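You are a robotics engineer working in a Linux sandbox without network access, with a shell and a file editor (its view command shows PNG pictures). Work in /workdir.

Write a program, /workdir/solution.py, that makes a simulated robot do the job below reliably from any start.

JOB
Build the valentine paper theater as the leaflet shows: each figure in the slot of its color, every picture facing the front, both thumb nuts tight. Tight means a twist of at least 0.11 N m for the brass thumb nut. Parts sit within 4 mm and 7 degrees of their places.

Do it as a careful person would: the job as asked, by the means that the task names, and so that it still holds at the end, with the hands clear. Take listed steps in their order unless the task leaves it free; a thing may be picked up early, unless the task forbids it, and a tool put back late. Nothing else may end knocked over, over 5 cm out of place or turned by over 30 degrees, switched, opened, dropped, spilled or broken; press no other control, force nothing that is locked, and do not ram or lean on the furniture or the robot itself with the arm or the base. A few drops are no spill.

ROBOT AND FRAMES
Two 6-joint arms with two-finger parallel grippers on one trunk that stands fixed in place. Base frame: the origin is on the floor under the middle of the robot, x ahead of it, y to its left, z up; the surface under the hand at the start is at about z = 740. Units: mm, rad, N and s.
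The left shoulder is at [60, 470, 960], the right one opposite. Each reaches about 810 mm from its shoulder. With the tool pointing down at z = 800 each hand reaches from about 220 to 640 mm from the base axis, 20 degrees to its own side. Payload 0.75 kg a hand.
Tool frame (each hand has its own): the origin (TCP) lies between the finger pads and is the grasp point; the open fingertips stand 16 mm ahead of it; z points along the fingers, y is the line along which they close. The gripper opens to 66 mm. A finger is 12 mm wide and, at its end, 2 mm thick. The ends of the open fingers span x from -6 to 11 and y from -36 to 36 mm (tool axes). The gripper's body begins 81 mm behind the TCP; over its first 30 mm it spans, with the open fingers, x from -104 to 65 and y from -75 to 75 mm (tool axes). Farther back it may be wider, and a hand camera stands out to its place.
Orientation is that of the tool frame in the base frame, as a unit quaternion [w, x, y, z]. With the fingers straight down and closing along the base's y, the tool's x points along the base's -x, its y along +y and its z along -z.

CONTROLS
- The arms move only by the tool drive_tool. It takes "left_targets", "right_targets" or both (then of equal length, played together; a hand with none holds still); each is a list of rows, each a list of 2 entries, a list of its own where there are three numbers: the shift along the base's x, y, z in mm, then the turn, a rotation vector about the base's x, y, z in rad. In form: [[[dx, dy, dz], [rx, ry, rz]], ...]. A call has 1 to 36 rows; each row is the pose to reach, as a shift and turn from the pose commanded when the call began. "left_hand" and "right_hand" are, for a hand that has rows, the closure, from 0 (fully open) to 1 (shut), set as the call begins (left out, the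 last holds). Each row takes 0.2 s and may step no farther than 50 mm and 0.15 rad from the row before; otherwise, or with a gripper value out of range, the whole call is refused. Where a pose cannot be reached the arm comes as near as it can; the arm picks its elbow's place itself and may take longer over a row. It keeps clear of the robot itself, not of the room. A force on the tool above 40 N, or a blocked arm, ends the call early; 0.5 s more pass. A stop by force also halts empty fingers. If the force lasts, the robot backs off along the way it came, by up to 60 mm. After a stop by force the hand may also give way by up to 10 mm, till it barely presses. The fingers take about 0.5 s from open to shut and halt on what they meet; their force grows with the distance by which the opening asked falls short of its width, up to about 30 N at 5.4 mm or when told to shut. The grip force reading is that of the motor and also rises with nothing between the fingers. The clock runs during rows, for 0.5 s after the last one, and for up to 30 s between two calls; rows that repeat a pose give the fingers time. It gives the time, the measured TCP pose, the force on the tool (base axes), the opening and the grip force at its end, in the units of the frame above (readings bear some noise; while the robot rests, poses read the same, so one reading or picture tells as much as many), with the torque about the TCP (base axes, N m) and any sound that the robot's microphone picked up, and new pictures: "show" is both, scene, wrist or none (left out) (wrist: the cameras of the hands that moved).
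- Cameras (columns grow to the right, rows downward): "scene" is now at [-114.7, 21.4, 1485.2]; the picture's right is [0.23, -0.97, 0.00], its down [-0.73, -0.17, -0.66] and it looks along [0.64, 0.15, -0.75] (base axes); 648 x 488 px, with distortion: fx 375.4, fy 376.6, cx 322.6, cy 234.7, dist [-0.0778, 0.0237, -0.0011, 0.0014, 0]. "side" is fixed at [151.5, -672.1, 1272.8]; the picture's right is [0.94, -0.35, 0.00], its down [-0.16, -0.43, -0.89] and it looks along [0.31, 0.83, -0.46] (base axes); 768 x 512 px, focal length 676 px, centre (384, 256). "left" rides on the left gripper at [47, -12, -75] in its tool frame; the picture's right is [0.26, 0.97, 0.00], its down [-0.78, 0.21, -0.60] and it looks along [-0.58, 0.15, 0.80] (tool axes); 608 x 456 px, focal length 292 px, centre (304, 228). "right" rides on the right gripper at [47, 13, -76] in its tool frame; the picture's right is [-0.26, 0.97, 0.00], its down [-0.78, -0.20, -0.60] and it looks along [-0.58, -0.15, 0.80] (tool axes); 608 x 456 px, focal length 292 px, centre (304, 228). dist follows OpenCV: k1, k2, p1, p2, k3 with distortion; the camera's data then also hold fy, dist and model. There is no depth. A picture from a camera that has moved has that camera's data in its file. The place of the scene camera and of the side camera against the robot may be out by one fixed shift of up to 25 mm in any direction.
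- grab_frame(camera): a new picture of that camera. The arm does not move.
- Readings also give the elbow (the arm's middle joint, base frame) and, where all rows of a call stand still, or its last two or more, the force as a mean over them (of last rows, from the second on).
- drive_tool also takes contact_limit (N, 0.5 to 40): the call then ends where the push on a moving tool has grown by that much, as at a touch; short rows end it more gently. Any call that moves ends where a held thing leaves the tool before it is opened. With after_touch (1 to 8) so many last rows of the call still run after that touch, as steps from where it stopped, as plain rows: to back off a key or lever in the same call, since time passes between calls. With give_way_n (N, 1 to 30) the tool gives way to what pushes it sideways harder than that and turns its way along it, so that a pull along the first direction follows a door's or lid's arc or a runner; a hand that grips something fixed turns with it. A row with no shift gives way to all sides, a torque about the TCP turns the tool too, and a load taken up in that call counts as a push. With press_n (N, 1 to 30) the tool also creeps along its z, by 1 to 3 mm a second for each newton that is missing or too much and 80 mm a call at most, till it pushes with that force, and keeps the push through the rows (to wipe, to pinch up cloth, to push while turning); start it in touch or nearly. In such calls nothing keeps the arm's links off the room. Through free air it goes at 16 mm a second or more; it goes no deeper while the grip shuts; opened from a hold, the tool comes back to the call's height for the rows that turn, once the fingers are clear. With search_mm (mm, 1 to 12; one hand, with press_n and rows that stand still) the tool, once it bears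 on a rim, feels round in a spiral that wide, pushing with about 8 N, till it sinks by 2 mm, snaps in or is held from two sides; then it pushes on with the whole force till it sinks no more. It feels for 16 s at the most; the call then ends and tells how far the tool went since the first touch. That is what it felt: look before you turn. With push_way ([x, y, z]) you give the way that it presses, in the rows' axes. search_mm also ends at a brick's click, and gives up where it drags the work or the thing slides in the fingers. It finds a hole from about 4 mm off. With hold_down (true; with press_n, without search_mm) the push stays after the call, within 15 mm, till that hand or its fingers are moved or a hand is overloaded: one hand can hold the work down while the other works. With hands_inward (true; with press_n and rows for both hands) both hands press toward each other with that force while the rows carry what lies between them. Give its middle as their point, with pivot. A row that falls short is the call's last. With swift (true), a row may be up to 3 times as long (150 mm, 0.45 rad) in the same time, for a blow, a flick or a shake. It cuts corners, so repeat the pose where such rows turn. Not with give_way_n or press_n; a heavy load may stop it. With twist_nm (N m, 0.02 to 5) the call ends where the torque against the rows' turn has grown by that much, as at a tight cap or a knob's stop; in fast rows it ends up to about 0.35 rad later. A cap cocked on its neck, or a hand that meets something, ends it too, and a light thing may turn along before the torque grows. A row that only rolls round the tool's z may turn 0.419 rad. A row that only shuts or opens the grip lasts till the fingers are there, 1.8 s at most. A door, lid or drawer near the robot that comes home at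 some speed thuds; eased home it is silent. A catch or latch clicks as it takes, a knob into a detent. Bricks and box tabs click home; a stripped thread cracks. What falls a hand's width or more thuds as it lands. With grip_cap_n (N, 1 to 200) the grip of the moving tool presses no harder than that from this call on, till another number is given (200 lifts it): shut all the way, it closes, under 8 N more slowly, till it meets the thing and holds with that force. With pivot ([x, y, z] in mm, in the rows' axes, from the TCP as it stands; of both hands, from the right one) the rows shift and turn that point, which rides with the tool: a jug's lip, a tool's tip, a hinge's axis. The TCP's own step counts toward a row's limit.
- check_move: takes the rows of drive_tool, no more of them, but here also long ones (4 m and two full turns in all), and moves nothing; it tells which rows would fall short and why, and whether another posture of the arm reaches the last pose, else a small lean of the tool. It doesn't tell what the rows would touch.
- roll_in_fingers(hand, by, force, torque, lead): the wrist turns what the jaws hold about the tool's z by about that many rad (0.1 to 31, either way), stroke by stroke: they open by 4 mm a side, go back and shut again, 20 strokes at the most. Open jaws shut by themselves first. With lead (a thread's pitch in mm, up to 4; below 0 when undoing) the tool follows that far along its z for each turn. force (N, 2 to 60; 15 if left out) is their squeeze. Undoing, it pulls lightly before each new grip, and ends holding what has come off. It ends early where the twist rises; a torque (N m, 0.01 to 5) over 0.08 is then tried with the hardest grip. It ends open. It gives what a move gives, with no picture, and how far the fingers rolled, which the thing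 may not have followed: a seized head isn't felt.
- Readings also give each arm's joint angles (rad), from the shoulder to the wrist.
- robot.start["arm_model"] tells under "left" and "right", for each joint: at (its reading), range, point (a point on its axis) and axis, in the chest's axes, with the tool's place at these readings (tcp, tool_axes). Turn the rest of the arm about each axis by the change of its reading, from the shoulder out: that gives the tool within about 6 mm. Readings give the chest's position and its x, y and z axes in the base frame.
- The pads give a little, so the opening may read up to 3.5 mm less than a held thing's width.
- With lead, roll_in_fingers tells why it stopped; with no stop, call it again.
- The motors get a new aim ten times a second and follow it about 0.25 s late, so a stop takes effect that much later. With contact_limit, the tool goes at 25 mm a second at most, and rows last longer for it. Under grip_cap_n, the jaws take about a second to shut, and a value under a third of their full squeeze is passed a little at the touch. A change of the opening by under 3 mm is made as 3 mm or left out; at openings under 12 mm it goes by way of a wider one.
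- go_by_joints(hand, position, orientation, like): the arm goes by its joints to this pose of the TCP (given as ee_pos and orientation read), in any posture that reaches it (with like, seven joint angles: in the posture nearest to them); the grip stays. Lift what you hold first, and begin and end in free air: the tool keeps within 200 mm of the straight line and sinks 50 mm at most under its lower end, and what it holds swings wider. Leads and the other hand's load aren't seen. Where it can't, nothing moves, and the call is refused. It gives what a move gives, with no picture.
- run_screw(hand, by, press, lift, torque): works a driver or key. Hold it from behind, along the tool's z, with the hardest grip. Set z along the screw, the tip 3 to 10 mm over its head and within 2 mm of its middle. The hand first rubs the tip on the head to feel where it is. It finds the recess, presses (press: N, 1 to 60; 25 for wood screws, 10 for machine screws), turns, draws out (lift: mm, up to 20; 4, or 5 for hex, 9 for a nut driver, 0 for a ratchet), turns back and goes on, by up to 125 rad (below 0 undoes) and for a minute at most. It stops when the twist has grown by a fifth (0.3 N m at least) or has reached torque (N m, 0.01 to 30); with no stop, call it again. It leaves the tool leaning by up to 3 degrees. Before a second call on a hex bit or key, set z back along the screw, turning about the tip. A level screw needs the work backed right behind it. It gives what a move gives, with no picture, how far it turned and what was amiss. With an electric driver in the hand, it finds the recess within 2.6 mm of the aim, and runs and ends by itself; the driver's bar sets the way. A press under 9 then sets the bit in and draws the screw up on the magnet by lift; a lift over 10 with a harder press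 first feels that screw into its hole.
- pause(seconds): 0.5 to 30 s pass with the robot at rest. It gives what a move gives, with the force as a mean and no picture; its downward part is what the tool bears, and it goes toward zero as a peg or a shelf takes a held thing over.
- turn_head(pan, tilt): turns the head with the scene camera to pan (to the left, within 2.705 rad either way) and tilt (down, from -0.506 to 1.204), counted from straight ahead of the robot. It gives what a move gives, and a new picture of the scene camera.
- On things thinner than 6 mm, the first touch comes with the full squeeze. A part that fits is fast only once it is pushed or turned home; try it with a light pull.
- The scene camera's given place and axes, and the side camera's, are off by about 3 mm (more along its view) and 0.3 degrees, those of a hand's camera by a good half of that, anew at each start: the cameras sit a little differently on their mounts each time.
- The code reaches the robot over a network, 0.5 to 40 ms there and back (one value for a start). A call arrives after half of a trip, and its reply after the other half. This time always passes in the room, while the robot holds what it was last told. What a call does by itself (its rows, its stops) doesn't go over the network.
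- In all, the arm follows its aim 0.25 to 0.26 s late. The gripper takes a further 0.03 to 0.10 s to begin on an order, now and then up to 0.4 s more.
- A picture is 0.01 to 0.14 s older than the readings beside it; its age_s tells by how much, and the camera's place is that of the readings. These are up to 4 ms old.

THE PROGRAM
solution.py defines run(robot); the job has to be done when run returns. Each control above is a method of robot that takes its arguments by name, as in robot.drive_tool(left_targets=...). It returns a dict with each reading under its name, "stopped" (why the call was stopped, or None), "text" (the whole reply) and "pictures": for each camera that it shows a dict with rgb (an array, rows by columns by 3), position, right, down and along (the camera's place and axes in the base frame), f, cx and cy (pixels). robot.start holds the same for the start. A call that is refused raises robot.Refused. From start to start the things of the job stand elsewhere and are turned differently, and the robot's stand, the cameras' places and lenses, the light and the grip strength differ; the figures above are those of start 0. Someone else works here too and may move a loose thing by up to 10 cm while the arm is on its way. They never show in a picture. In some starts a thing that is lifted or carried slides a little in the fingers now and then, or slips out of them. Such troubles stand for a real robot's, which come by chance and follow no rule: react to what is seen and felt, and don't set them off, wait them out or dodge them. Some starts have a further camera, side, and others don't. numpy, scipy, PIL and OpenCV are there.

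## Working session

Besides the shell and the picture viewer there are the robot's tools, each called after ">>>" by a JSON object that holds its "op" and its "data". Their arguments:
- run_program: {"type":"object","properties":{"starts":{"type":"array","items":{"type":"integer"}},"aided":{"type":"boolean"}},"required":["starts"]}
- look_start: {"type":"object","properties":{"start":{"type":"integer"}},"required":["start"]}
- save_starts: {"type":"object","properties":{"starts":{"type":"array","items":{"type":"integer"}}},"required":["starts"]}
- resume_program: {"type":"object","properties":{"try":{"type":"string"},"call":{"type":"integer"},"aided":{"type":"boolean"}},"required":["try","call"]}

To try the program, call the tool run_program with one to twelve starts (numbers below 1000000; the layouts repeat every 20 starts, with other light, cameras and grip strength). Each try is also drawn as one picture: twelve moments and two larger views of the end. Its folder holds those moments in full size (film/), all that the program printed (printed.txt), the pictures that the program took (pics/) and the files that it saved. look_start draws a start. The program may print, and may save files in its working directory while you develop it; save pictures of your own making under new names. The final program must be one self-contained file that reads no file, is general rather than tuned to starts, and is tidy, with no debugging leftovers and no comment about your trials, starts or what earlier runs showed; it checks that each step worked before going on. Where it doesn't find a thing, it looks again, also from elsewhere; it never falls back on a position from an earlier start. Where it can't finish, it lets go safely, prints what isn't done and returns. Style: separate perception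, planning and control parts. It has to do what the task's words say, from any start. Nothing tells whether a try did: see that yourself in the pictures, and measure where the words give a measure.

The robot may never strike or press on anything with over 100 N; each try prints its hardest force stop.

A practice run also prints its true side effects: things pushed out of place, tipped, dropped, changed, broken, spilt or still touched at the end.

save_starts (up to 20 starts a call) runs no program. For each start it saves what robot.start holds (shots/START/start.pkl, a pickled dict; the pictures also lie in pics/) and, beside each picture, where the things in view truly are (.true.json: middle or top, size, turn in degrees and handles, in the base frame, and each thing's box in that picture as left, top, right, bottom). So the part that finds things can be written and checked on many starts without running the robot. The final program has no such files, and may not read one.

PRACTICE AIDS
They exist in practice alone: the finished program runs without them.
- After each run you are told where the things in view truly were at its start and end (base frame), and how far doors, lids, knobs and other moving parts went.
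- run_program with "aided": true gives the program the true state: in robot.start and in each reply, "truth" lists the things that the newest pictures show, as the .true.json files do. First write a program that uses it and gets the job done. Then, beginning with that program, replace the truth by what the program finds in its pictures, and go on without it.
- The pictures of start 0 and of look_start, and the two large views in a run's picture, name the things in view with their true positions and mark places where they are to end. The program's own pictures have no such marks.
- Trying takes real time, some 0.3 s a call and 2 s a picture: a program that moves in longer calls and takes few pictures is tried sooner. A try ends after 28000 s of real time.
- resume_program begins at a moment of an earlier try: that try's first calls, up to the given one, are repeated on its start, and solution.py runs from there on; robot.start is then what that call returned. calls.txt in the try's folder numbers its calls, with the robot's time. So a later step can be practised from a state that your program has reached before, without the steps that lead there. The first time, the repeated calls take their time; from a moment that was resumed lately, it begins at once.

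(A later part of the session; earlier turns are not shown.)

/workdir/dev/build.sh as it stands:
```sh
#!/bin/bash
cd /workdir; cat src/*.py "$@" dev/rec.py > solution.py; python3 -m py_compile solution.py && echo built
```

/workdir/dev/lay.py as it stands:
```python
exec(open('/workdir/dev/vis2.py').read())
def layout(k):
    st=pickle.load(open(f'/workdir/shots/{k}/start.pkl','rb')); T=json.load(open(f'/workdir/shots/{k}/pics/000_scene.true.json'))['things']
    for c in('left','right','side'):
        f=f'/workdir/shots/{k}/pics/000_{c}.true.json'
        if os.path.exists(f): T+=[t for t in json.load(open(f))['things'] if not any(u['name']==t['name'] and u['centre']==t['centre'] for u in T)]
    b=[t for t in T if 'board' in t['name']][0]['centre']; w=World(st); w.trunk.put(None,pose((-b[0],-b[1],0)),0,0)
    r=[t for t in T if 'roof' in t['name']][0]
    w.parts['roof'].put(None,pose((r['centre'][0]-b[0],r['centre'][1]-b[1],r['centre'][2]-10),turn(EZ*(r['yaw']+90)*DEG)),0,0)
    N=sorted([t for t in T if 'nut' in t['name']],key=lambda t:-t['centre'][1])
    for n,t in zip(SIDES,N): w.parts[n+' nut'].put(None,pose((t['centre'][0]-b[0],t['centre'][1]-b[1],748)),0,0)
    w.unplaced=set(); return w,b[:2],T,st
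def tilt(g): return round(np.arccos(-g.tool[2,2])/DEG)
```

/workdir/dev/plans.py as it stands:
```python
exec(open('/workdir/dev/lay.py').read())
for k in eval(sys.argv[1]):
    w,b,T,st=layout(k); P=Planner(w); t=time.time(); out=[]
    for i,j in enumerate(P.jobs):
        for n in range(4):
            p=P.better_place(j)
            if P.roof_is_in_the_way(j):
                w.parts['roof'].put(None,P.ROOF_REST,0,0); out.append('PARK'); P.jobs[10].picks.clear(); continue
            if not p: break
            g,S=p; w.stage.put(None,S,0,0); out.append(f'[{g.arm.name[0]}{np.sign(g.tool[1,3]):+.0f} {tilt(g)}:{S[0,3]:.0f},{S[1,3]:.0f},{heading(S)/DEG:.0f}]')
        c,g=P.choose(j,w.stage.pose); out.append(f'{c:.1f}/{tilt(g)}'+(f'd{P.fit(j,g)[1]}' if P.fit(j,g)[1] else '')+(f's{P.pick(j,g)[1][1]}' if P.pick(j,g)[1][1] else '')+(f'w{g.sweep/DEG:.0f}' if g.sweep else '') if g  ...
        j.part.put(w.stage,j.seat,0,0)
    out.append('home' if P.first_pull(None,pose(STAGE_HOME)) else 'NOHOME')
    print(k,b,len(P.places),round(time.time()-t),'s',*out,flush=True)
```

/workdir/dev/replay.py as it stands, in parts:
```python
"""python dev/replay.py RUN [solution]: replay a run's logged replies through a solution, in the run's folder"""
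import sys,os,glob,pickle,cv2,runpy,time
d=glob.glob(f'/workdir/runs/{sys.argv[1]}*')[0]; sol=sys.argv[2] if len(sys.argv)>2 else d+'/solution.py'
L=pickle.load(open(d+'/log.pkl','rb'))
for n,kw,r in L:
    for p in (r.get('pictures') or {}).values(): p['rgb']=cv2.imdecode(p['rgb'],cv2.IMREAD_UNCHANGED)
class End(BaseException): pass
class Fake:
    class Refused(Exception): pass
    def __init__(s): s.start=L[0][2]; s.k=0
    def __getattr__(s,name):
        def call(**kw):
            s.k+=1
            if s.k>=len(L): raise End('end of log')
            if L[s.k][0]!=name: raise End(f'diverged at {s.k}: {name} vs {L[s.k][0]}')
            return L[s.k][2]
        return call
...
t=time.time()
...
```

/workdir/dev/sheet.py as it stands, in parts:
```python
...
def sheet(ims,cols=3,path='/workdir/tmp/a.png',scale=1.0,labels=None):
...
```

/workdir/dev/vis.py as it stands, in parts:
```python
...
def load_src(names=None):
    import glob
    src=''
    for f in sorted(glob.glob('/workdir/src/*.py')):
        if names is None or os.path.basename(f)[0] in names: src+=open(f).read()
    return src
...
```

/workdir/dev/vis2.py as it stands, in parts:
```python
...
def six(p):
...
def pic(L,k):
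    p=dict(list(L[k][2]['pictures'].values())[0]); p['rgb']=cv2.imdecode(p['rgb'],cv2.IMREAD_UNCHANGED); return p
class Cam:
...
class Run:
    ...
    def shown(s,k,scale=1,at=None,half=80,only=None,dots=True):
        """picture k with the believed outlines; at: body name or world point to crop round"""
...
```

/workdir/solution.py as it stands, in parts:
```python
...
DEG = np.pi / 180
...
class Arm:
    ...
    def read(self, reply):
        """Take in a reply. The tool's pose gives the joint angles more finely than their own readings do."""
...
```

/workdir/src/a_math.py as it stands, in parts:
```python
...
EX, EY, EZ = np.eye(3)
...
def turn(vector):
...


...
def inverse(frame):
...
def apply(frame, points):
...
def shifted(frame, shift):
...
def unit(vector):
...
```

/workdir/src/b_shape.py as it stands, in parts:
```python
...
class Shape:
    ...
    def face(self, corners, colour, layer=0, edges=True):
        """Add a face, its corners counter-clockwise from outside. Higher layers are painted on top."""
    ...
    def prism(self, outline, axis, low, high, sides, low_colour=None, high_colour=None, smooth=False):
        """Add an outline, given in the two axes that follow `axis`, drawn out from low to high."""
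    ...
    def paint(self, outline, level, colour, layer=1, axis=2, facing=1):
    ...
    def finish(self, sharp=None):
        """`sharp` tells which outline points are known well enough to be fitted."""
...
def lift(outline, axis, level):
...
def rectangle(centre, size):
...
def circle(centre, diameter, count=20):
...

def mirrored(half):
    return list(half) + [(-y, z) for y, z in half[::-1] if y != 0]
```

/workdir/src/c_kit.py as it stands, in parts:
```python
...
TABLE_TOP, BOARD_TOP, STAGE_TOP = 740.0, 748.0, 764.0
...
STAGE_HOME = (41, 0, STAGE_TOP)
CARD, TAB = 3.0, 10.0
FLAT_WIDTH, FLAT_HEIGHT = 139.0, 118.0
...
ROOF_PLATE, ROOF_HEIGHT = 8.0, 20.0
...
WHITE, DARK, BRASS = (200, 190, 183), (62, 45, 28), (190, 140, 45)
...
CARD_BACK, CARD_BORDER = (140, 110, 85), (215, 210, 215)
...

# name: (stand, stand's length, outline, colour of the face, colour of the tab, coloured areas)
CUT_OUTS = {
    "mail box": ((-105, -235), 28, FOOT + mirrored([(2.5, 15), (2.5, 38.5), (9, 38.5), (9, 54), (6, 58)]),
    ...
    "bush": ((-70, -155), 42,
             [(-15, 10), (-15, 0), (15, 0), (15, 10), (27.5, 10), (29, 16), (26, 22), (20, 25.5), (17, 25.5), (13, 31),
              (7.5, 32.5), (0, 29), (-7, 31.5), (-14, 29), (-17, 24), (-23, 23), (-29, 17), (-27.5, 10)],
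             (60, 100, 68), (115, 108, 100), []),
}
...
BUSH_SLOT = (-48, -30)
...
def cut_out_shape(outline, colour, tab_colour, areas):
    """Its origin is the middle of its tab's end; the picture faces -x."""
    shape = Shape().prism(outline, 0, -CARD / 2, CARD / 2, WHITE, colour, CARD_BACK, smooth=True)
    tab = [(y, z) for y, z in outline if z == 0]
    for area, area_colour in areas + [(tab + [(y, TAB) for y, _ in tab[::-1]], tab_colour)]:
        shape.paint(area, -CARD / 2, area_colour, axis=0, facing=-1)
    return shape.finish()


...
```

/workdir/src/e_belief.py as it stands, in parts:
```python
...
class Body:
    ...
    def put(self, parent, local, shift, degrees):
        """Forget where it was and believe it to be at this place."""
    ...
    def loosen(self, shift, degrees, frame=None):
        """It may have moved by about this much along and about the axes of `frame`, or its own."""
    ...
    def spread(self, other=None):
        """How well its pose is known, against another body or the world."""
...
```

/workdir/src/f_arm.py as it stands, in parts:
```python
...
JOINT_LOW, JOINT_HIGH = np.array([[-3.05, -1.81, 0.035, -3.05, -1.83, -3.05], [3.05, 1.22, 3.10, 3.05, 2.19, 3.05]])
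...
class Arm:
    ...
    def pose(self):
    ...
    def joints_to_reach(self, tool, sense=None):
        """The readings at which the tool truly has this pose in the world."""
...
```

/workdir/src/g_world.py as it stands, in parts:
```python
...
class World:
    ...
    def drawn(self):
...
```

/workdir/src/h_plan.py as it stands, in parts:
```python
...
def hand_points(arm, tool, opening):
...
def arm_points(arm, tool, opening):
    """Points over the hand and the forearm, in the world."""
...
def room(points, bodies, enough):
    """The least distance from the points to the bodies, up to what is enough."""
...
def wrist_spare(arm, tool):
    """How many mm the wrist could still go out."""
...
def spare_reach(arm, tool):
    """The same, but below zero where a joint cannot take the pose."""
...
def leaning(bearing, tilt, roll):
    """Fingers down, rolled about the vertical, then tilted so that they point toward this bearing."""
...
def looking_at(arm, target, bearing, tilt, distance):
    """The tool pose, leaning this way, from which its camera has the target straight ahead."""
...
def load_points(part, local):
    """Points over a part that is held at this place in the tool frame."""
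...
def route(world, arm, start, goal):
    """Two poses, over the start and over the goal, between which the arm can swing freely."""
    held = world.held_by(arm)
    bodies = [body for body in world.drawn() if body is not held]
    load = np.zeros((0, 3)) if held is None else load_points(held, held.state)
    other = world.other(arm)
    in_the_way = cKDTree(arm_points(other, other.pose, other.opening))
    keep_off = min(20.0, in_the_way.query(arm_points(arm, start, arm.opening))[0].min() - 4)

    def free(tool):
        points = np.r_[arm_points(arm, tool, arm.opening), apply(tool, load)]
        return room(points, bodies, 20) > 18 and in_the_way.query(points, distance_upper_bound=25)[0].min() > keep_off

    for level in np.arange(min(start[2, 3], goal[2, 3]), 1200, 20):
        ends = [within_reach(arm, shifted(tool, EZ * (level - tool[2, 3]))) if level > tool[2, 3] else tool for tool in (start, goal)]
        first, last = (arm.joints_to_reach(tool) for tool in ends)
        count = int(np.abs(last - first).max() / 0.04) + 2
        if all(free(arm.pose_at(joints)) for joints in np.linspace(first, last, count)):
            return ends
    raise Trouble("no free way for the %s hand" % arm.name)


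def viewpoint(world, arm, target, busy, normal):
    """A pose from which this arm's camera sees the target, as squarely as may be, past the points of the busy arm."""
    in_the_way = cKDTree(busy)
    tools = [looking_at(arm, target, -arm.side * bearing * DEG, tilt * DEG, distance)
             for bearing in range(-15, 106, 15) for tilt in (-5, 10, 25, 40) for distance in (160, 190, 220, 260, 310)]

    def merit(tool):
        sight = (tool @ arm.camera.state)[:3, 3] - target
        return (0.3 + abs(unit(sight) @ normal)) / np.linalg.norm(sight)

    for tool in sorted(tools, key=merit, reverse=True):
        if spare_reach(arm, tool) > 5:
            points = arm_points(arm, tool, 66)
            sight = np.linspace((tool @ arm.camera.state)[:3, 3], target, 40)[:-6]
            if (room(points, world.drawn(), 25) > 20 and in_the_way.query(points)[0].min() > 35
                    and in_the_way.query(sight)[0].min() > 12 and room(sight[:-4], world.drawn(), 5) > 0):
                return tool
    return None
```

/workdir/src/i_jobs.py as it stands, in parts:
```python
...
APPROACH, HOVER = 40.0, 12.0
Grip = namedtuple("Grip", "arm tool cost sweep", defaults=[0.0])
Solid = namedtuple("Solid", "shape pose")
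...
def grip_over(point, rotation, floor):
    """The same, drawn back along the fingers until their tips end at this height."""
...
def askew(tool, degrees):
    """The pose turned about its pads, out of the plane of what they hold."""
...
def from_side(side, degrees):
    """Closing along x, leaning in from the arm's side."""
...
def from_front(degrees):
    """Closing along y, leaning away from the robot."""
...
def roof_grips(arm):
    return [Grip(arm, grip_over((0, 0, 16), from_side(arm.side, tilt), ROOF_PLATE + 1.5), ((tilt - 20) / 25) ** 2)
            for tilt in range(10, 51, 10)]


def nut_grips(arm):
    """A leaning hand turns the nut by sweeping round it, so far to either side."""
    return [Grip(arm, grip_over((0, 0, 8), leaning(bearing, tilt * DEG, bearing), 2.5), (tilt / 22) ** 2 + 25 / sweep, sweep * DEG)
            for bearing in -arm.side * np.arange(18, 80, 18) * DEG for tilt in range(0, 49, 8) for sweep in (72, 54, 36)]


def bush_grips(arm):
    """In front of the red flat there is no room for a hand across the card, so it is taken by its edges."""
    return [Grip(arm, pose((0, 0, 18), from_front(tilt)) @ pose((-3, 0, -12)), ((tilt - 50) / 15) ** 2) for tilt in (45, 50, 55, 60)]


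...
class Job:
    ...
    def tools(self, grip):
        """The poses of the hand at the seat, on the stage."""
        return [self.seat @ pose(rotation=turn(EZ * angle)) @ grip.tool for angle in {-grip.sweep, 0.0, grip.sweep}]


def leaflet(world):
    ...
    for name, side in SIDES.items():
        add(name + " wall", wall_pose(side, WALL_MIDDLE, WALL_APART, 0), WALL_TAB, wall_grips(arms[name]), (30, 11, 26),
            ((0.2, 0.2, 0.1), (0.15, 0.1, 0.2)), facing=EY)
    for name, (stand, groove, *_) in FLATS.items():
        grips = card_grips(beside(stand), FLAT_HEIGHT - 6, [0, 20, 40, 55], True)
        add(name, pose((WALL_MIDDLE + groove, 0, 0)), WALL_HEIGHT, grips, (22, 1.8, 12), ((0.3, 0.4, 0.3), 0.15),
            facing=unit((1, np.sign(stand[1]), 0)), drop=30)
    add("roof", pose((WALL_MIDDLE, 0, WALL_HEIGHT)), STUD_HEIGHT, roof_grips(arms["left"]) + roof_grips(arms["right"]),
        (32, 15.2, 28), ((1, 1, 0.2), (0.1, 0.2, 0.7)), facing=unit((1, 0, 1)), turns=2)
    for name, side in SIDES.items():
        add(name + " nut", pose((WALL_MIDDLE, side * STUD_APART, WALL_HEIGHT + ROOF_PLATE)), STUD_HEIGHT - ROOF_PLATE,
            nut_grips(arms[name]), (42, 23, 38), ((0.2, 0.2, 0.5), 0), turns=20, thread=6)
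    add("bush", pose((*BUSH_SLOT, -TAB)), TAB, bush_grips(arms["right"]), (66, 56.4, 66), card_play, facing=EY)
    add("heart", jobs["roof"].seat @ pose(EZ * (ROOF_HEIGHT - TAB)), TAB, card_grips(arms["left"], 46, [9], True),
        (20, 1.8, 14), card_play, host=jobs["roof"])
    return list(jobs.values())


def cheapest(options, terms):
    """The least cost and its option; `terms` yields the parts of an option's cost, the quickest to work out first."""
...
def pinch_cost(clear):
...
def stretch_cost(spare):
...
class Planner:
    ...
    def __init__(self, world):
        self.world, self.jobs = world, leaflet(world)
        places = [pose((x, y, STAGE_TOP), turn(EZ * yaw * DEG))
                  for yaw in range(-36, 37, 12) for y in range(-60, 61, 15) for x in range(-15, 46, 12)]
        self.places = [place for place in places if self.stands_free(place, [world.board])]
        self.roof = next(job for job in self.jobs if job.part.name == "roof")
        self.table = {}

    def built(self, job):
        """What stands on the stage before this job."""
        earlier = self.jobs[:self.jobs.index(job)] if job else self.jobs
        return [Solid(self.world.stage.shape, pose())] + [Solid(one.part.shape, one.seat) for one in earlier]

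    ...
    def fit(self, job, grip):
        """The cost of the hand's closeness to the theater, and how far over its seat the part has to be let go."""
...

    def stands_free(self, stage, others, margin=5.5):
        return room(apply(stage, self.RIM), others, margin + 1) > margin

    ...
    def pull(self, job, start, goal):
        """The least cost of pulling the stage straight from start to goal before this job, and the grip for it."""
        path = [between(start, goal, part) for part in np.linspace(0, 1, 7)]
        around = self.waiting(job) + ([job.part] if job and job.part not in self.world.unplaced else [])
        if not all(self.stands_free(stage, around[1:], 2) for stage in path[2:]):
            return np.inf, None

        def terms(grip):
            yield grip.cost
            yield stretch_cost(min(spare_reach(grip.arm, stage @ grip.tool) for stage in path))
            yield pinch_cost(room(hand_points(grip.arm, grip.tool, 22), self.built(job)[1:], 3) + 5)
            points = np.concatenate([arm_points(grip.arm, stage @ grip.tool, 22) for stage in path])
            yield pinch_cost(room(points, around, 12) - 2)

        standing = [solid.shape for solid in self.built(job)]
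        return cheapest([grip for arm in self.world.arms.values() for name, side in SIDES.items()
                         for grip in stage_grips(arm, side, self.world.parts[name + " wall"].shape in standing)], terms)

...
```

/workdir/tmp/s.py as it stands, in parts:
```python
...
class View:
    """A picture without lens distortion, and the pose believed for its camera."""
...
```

```bash
cd /workdir; mkdir -p bak/c5a; cp src/*.py bak/c5a/; python3 - <<'E'
import numpy as np
C=[((19,15.7),9.6),((7,22),10.4),((-8,21),10.4),((-20,15),8.9)]
ends=[(26.7,10),(16.8,25.1),(-0.9,28.7),(-18,23.7),(-27.4,10)]
out=[]
for (c,r),a,b in zip(C,ends,ends[1:]):
    a0=np.arctan2(a[1]-c[1],a[0]-c[0]); a1=np.arctan2(b[1]-c[1],b[0]-c[0])%(2*np.pi)
    print(round(np.degrees(a0)),round(np.degrees(a1)))
E
python3 - <<'E'
import re
def sub(path, old, new, count=1):
    s=open(path).read(); assert s.count(old)>=1, (path, old[:60]); open(path,'w').write(s.replace(old,new,count))
sub('/workdir/src/b_shape.py','''def mirrored(half):''','''def arc(centre, radius, first, last):
    angles = np.linspace(first, last, 8)[:-1] * DEG
    return list(np.array(centre, float) + radius * np.c_[np.cos(angles), np.sin(angles)])


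def mirrored(half):''')
sub('/workdir/src/c_kit.py','''             [(-15, 10), (-15, 0), (15, 0), (15, 10), (27.5, 10), (29, 16), (26, 22), (20, 25.5), (17, 25.5), (13, 31),
              (7.5, 32.5), (0, 29), (-7, 31.5), (-14, 29), (-17, 24), (-23, 23), (-29, 17), (-27.5, 10)],
             (60, 100, 68), (115, 108, 100), []),''','''             [(-27.4, 10), (-15, 10), (-15, 0), (15, 0), (15, 10)] + arc((19, 15.7), 9.7, -36, 103) + arc((7, 22), 10.5, 18, 140)
             + arc((-8, 21), 10.5, 47, 165) + arc((-20, 15), 9, 77, 214),
             (60, 100, 68), (115, 108, 100), [(circle(centre, 5.1, 10), (150, 135, 65)) for centre in FLOWERS]),''')
sub('/workdir/src/c_kit.py','''
# name: (stand, stand's length''','''FLOWERS = [(16, 14.1), (9.7, 13.3), (12.1, 18.8), (12.7, 26.3), (8.2, 21.9), (5.8, 28.7), (3.9, 19.3), (1.5, 18.1), (-1, 20.3),
           (-5.4, 17.3), (-9.8, 14.8), (-7.8, 24.1), (-21.2, 19.8), (-21.1, 16.3), (-25.2, 18.3)]

# name: (stand, stand's length''')
E
cat > dev/ed.py <<'E'
def sub(name, old, new, count=1):
    import glob
    path=glob.glob('/workdir/src/'+name+'*.py')[0] if '/' not in name else name
    s=open(path).read(); assert s.count(old)>=1, (path, old[:80]); assert count!=1 or s.count(old)==1, ('many', path, old[:80]); open(path,'w').write(s.replace(old,new))
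E
export OMP_NUM_THREADS=1 OPENBLAS_NUM_THREADS=1; dev/build.sh; time timeout 550 python3 dev/replay.py 022_start18 /workdir/solution.py; grep -n "JOB bush" -A 20 tmp/replay/out.txt | cut -c1-200
```

```text
-37 103
18 140
47 165
77 214
built
diverged at 80: grab_frame vs drive_tool
cpu 13.912522077560425
real	0m16.532s
user	0m14.857s
sys	0m0.611s
```

```bash
cd /workdir; export OMP_NUM_THREADS=1 OPENBLAS_NUM_THREADS=1; rm -f tmp/a.png; cat > tmp/t.py <<'E'
exec(open('/workdir/dev/vis2.py').read())
R=Run('022_start18'); ims=[]
for k in (1012,1014,1022,1025,1029,1033,1047,1052,1075):
    if k not in R.K or 'right' not in R.L[k][2]['pictures']: continue
    P=R.K[k]['bodies']; w=R.w
    for b in w.belief.members:
        if isinstance(b,Body): b.put(None,P.get(b.name,b.pose),0,0)
    cam=w.head; cam.put(None,R.K[k]['pose'],0,0); v=View(pic(R.L,k),cam)
    b=R.B['bush']; b.loosen((1.5,0.5,1.5),(0.3,4,0.3),b.pose@pose((0,0,17)))
    s=w.belief.fit(v,[b],[R.B[n] for n in P])
    print(k,np.round(s[b],2),six(inverse(P['bush'])@b.pose),'vs slot',six(inverse(P['stage']@pose((*BUSH_SLOT,0)))@b.pose),b.spread()[[0,2,4]]*(1,1,57))
    R.K[k]['bodies']['bush']=b.pose
    if k in(1025,1033): ims.append(R.shown(k,3,at=apply(b.pose,(0,0,12)),half=100))
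sheet(ims,2)
E
python3 tmp/t.py
```

```text
1012 [188.     0.86] [-1.1 -0.  -0.1  0.   1.6  0.1] vs slot [ -27.9 -139.3  -11.7    0.1    1.8   10.3] [0.46 0.17 1.59]
1014 [199.     0.85] [-1.1 -0.  -0.1 -0.   2.4  0.1] vs slot [ -28.  -139.4  -11.7   -0.1    2.6   10.3] [0.53 0.14 1.89]
1022 [195.     0.73] [ 0.6  0.1 -0.2  0.   1.7  0.1] vs slot [-1.   0.1 12.7 -0.2 -0.1  0.2] [0.41 0.13 1.4 ]
1025 [194.    0.7] [ 0.5  0.1 -0.3  0.   3.5  0.1] vs slot [0.1 0.4 5.  0.  2.9 0.2] [0.58 0.13 1.91]
1029 [200.     0.67] [ 0.2  0.1 -0.3  0.   4.7  0.2] vs slot [2.3 2.2 0.5 0.2 3.8 0.1] [0.65 0.13 2.08]
1033 [196.     0.74] [ 0.1  0.2 -0.2  0.1  5.9  0.1] vs slot [-0.7  0.1  0.8  0.4  8.6  0.1] [0.46 0.13 1.45]
1047 [195.     0.74] [ 0.7  0.2 -0.2  0.1  3.5  0.2] vs slot [0.3 0.4 0.3 0.1 3.1 0.1] [0.48 0.13 1.48]
1052 [199.     0.69] [ 2.   0.2 -0.2  0.1  0.3  0.1] vs slot [2.5 0.9 0.5 0.6 0.6 0.4] [0.64 0.13 2.04]
1075 [187.     0.74] [ 1.5  0.3 -0.2 -0.   1.8  0.2] vs slot [-0.6 -0.8  0.3 -0.   2.1  0.3] [0.66 0.13 1.9 ]
```

View /workdir/tmp/a.png

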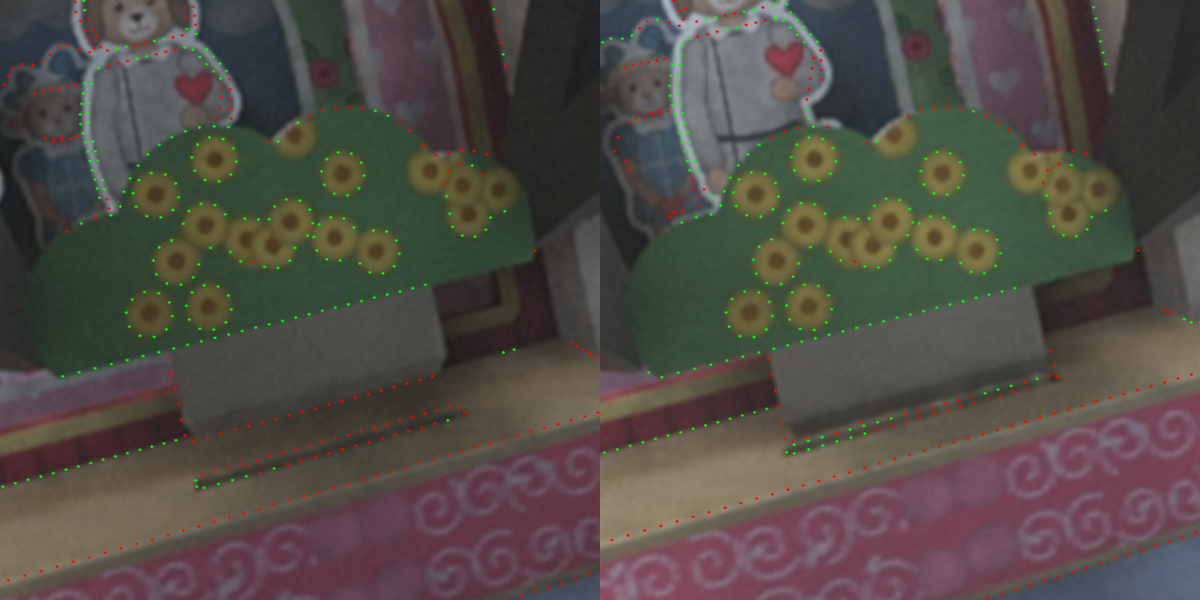

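```bash
cd /workdir; cat > tmp/e.py <<'E'
exec(open('/workdir/dev/ed.py').read())
sub('c_','''    """Its origin is the middle of its tab's end; the picture faces -x."""
    shape = Shape().prism(outline, 0, -CARD / 2, CARD / 2, WHITE, colour, CARD_BACK, smooth=True)
    tab = [(y, z) for y, z in outline if z == 0]
    for area, area_colour in areas + [(tab + [(y, TAB) for y, _ in tab[::-1]], tab_colour)]:
        shape.paint(area, -CARD / 2, area_colour, axis=0, facing=-1)
    return shape.finish()
''','''    """Its origin is the middle of its tab's tapered end; the picture faces -x."""
    width = 2 * max(y for y, z in outline if z == 0)
    shape = Shape().prism([(y, max(z, TAPER)) for y, z in outline], 0, -CARD / 2, CARD / 2, WHITE, colour, CARD_BACK, smooth=True)
    end, root = lift(rectangle((0, 0), (CARD - TAPER, width - TAPER)), 2, 0), lift(rectangle((0, 0), (CARD, width)), 2, TAPER)
    for k in range(4):
        shape.face([end[k - 1], end[k], root[k], root[k - 1]], tab_colour)
    for area, area_colour in areas + [(rectangle((0, (TAB + TAPER) / 2), (width, TAB - TAPER)), tab_colour)]:
        shape.paint(area, -CARD / 2, area_colour, axis=0, facing=-1)
    return shape.finish()
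''')
sub('c_','CARD, TAB = 3.0, 10.0','CARD, TAB, TAPER = 3.0, 10.0, 1.4')
sub('i_','''    return [Grip(arm, grip_over((0, 0, 16), from_side(arm.side, tilt), ROOF_PLATE + 1.5), ((tilt - 20) / 25) ** 2)
            for tilt in range(10, 51, 10)]''','''    """By the ends of its block."""
    return [Grip(arm, grip_over((0, 0, 15), from_front(tilt), ROOF_PLATE + 1.5), ((tilt - 20) / 25) ** 2)
            for tilt in range(10, 61, 10)]''')
sub('i_','''    return [Grip(arm, grip_over((0, 0, 8), leaning(bearing, tilt * DEG, bearing), 2.5), (tilt / 22) ** 2 + 25 / sweep, sweep * DEG)
            for bearing in -arm.side * np.arange(18, 80, 18) * DEG for tilt in range(0, 49, 8) for sweep in (72, 54, 36)]''',
'''    return [Grip(arm, grip_over((0, 0, 8), leaning(bearing, tilt * DEG, bearing), 2.5), (tilt / 22) ** 2 + 25 / sweep, sweep * DEG)
            for bearing in -arm.side * np.arange(18, 80, 18) * DEG for tilt in range(0, 49, 8)
            for sweep in ((72, 54, 36) if tilt else (144,))]''')
sub('i_','pose((0, 0, 18), from_front(tilt)) @ pose((-3, 0, -12))','pose((0, 0, 17), from_front(tilt)) @ pose((-3, 0, -11))')
sub('i_','(32, 15.2, 28), ((1, 1, 0.2), (0.1, 0.2, 0.7)), facing=unit((1, 0, 1)), turns=2)','(64, 43, 58), ((1, 1, 0.2), (0.1, 0.2, 0.7)), facing=unit((0, 1, 1)), turns=2)')
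sub('i_','(66, 56.4, 66), card_play','(66, 56.4, 64), card_play')
sub('i_','''        return [self.seat @ pose(rotation=turn(EZ * angle)) @ grip.tool for angle in {-grip.sweep, 0.0, grip.sweep}]''',
'''        return [self.seat @ pose(rotation=turn(EZ * angle)) @ grip.tool for angle in sorted({-grip.sweep, 0.0, grip.sweep}, key=abs)]''')
s=open('/workdir/src/i_jobs.py').read()
a=s.index('    def built(self, job):'); b=s.index('    def stands_free(')
s=s[:a]+'''    def forget(self):
        """Drop what was worked out for the roof and the nuts where they lay."""
        for job in self.jobs:
            if job.turns > 1:
                job.picks.clear()
                self.table.pop(job, None)

    def built(self, job, stage):
        """What stands on the stage before this job, as one solid."""
        if job not in self.theaters:
            self.theaters[job] = shape = Shape()
            earlier = self.jobs[:self.jobs.index(job)] if job else self.jobs
            corners = [apply(one.seat, box) for one in earlier for box in one.part.shape.boxes]
            shape.boxes = np.sort(corners + [np.zeros((2, 3))], axis=1)
        return [Solid(self.theaters[job], stage), Solid(self.world.stage.shape, stage)]

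    def waiting(self, job):
        """What stands round the stage while this job's part is in the hand."""
        later = self.jobs[self.jobs.index(job) + 1:] if job else []
        return [self.world.table, self.world.board] + [one.part for one in later if one.part not in self.world.unplaced]

    def fit(self, job, grip):
        """The cost of the hand's closeness to the theater, and how far over its seat the part has to be let go."""
        if id(grip) not in job.fits:
            points = np.concatenate([hand_points(grip.arm, tool, job.loose) for tool in job.tools(grip)])
            job.fits[id(grip)] = min((pinch_cost(room(points + EZ * drop, self.built(job, pose()), 12) + 1) + drop / 20, drop)
                                     for drop in range(0, job.drop + 1, 5))
        return job.fits[id(grip)]

    def pick(self, job, grip, stage):
        """The cost of taking the part with this grip: which of its like turns is taken, and how askew."""
        def terms(option):
            like, skew = option
            yield (skew / 9) ** 2
            tool = job.part.pose @ pose(rotation=turn(EZ * like)) @ askew(grip.tool, skew)
            poses = tool, tool @ pose(-EZ * APPROACH), shifted(tool, EZ * 25)
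            if (id(grip), option) not in job.picks:
                cost = stretch_cost(min(spare_reach(grip.arm, one) for one in poses))
                if np.isfinite(cost):
                    points = np.concatenate([arm_points(grip.arm, one, job.open) for one in poses[:2]])
                    cost += pinch_cost(room(points[points[:, 2] > BOARD_TOP + 12], self.waiting(job), 12) + 1)
                    cost += (job.turns > 1) * abs(grip.arm.joints_to_reach(tool)[[3, 5]]).sum() / 20
                job.picks[id(grip), option] = cost
            yield job.picks[id(grip), option]
            points = np.concatenate([hand_points(grip.arm, one, job.open) for one in poses])
            yield pinch_cost(room(points, self.built(job, stage), 12) - 3 * (job.part.parent is None))

        likes = 2 * np.pi * np.arange(job.turns) / job.turns
        skews = sorted(range(-12, 13, 2), key=abs) if job.drop else [0]
        options = [(like, skew) for like in likes for skew in skews]
        return cheapest(sorted(options, key=lambda option: job.picks.get((id(grip), option), 0) * (job.turns > 1)), terms)

    def choose(self, job, stage, margin=0.0):
        """The least cost of a job with the stage at this pose, and the grip for it."""
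        def terms(grip):
            yield grip.cost
            tools = [stage @ tool for tool in job.tools(grip)]
            yield np.inf if min(wrist_spare(grip.arm, tool) for tool in tools) < margin else 0
            cost, drop = self.fit(job, grip)
            yield cost
            yield np.inf if grip.sweep and abs(grip.arm.joints_to_reach(tools[0])[5]) + grip.sweep > JOINT_HIGH[5] - 0.2 else 0
            yield stretch_cost(min(spare_reach(grip.arm, shifted(tool, EZ * height))
                                   for tool in tools for height in (drop, job.depth + HOVER)) - margin)
            yield self.pick(job, grip, stage)[0]
            points = np.concatenate([arm_points(grip.arm, shifted(tool, EZ * drop), job.loose) for tool in tools])
            yield pinch_cost(room(points, self.waiting(job), 12) - margin / 2)

        return cheapest(sorted(job.grips, key=lambda grip: grip.cost), terms)

'''+s[b:]
open('/workdir/src/i_jobs.py','w').write(s)
sub('i_','        self.table = {}\n','        self.table, self.theaters = {}, {}\n')
sub('i_','self.built(job)[1:], 3) + 5)','self.built(job, pose())[:1], 3) + 5)')
sub('i_','''        standing = [solid.shape for solid in self.built(job)]
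''','''        standing = [one.part.name for one in (self.jobs[:self.jobs.index(job)] if job else self.jobs)]
''')
sub('i_','self.world.parts[name + " wall"].shape in standing)','name + " wall" in standing)')
sub('h_','''def viewpoint(world, arm, target, busy, normal):
    """A pose from which this arm's camera sees the target, as squarely as may be, past the points of the busy arm."""
    in_the_way = cKDTree(busy)
    tools = [looking_at(arm, target, -arm.side * bearing * DEG, tilt * DEG, distance)
             for bearing in range(-15, 106, 15) for tilt in (-5, 10, 25, 40) for distance in (160, 190, 220, 260, 310)]
''','''def viewpoint(world, arm, target, normal, busy, screen):
    """A pose, clear of the busy points, from which this arm's camera sees the target past the screen, and squarely."""
    in_the_way, screen = cKDTree(busy), cKDTree(screen)
    tools = [looking_at(arm, target, -arm.side * bearing * DEG, tilt * DEG, distance)
             for bearing in range(-15, 106, 15) for tilt in (-5, 10, 25, 40, 50) for distance in (160, 190, 220, 260, 310)]
''')
sub('h_','''            points = arm_points(arm, tool, 66)
            sight = np.linspace((tool @ arm.camera.state)[:3, 3], target, 40)[:-6]
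            if (room(points, world.drawn(), 25) > 20 and in_the_way.query(points)[0].min() > 35
                    and in_the_way.query(sight)[0].min() > 12 and room(sight[:-4], world.drawn(), 5) > 0):
                return tool''','''            points = arm_points(arm, tool, 66)
            sight = np.linspace((tool @ arm.camera.state)[:3, 3], target, 60)[:-4]
            if (screen.query(sight)[0].min() > 7 and room(sight[:-10], world.drawn(), 5) > 0
                    and room(points, world.drawn(), 25) > 20 and in_the_way.query(points)[0].min() > 35):
                return tool''')
sub('h_','''    load = np.zeros((0, 3)) if held is None else load_points(held, held.state)
''','''    load, opening = (np.zeros((0, 3)), 66) if held is None else (load_points(held, held.state), arm.opening)
''')
sub('h_','arm_points(arm, start, arm.opening)','arm_points(arm, start, opening)')
sub('h_','arm_points(arm, tool, arm.opening), apply','arm_points(arm, tool, opening), apply')
sub('/workdir/dev/plans.py',"P.jobs[10].picks.clear()","P.forget()")
sub('/workdir/dev/plans.py',"P.pick(j,g)","P.pick(j,g,w.stage.pose)",2)
E
python3 tmp/e.py; export OMP_NUM_THREADS=1 OPENBLAS_NUM_THREADS=1; (python3 dev/plans.py "[18,1,0,7]" > tmp/p1.txt 2>&1 &  python3 dev/plans.py "[5,6,17]" > tmp/p2.txt 2>&1; wait); cat tmp/p1.txt tmp/p2.txt
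```

```text
18 [410.0, -27.0] 173 34 s 0.1/30 0.2/38 0.5/30 0.5/38 0.1/25 0.1/25 0.3/38 1.1/38d5 0.6/30d5 0.7/30d5 0.4/30 1.9/16w36 0.9/0w144 1.7/50 0.2/38 home
1 [460.0, 23.0] 173 62 s PARK [l+1 30:-15,-15,0] 0.1/30 0.1/30 0.5/30 0.3/30 0.1/25 0.1/25 0.9/38 0.7/30d5 0.7/30d5 0.6/30d5 0.4/30 1.2/0w144 1.5/8w54 1.7/50 0.1/30 home
0 [460.0, 73.0] 173 43 s PARK [l+1 30:-3,-30,-12] 0.3/38 0.1/30 0.7/38 0.3/30 0.1/25 0.1/25 1.1/46 0.9/38d5 0.9/38d5 0.5/22 0.2/20 1.1/0w144 1.9/16w36 1.7/50 0.1/30 home
7 [460.0, -27.0] 173 56 s 0.2/30 PARK [r-1 30:-15,15,0] 0.1/30 0.5/30 0.3/30 0.1/25 0.1/25 0.5/38 0.9/38d5 0.6/30d5 0.6/30d5 0.4/30 1.6/8w54 1.1/0w144 1.7/50 0.1/30 home
5 [510.0, 23.0] 173 60 s PARK [l+1 30:-15,-15,0] 0.5/38 0.5/38 1.0/38 0.5/38 0.1/25 0.3/35 2.8/46d10s4 1.5/38d5 1.2/38d5 1.2/38d5s4 0.9/40 2.0/16w36 2.3/16w36 1.7/50 0.2/38 home
6 [560.0, -27.0] 173 47 s PARK [l+1 40:-3,-30,-12] 0.4/38 [r-1 20:9,-30,12] [r+1 40:21,-15,36] 2.2/54 [r+1 40:9,-30,12] [r-1 30:21,-30,-36] 0.8/38 [r-1 30:-3,30,12] 1.6/46 0.6/35 0.3/35 [r-1 50:21,-45,-36] 3.4/46s12 [r-1 40:21,45,36] 1.6/38d5 [r-1 40:21,-45,-36] 0.8/38d5 [r-1 40:21,45,36] 3.9/46d10s12 1.7/50 2.9/24w36 [r-1 40:-3,-60,-36] 1.3/8w54 [r-1 50:-3,60,24] 1.7/50 0.2/38 home
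17 [560.0, 23.0] 173 86 s PARK [l+1 30:-3,-30,-12] 2.0/54 [r-1 30:-3,0,0] [r-1 30:-3,30,12] 0.9/38 [r-1 30:-3,0,0] [r-1 30:-3,-30,-12] 1.9/46 [r-1 30:-3,0,0] [r-1 30:-3,30,12] 0.7/38 0.3/35 0.9/45 [l+1 40:21,-45,-36] 4.1/46s-12 [l+1 40:21,45,36] 0.9/38d5 [l+1 40:21,-45,-36] 1.3/38d5 [l-1 50:-15,30,0] 3.5/38d5s12 0.9/40 2.2/16w36 [r-1 50:-3,-15,-12] 3.3/24w36 [l+1 50:9,60,36] 1.7/50 0.1/30 home
```

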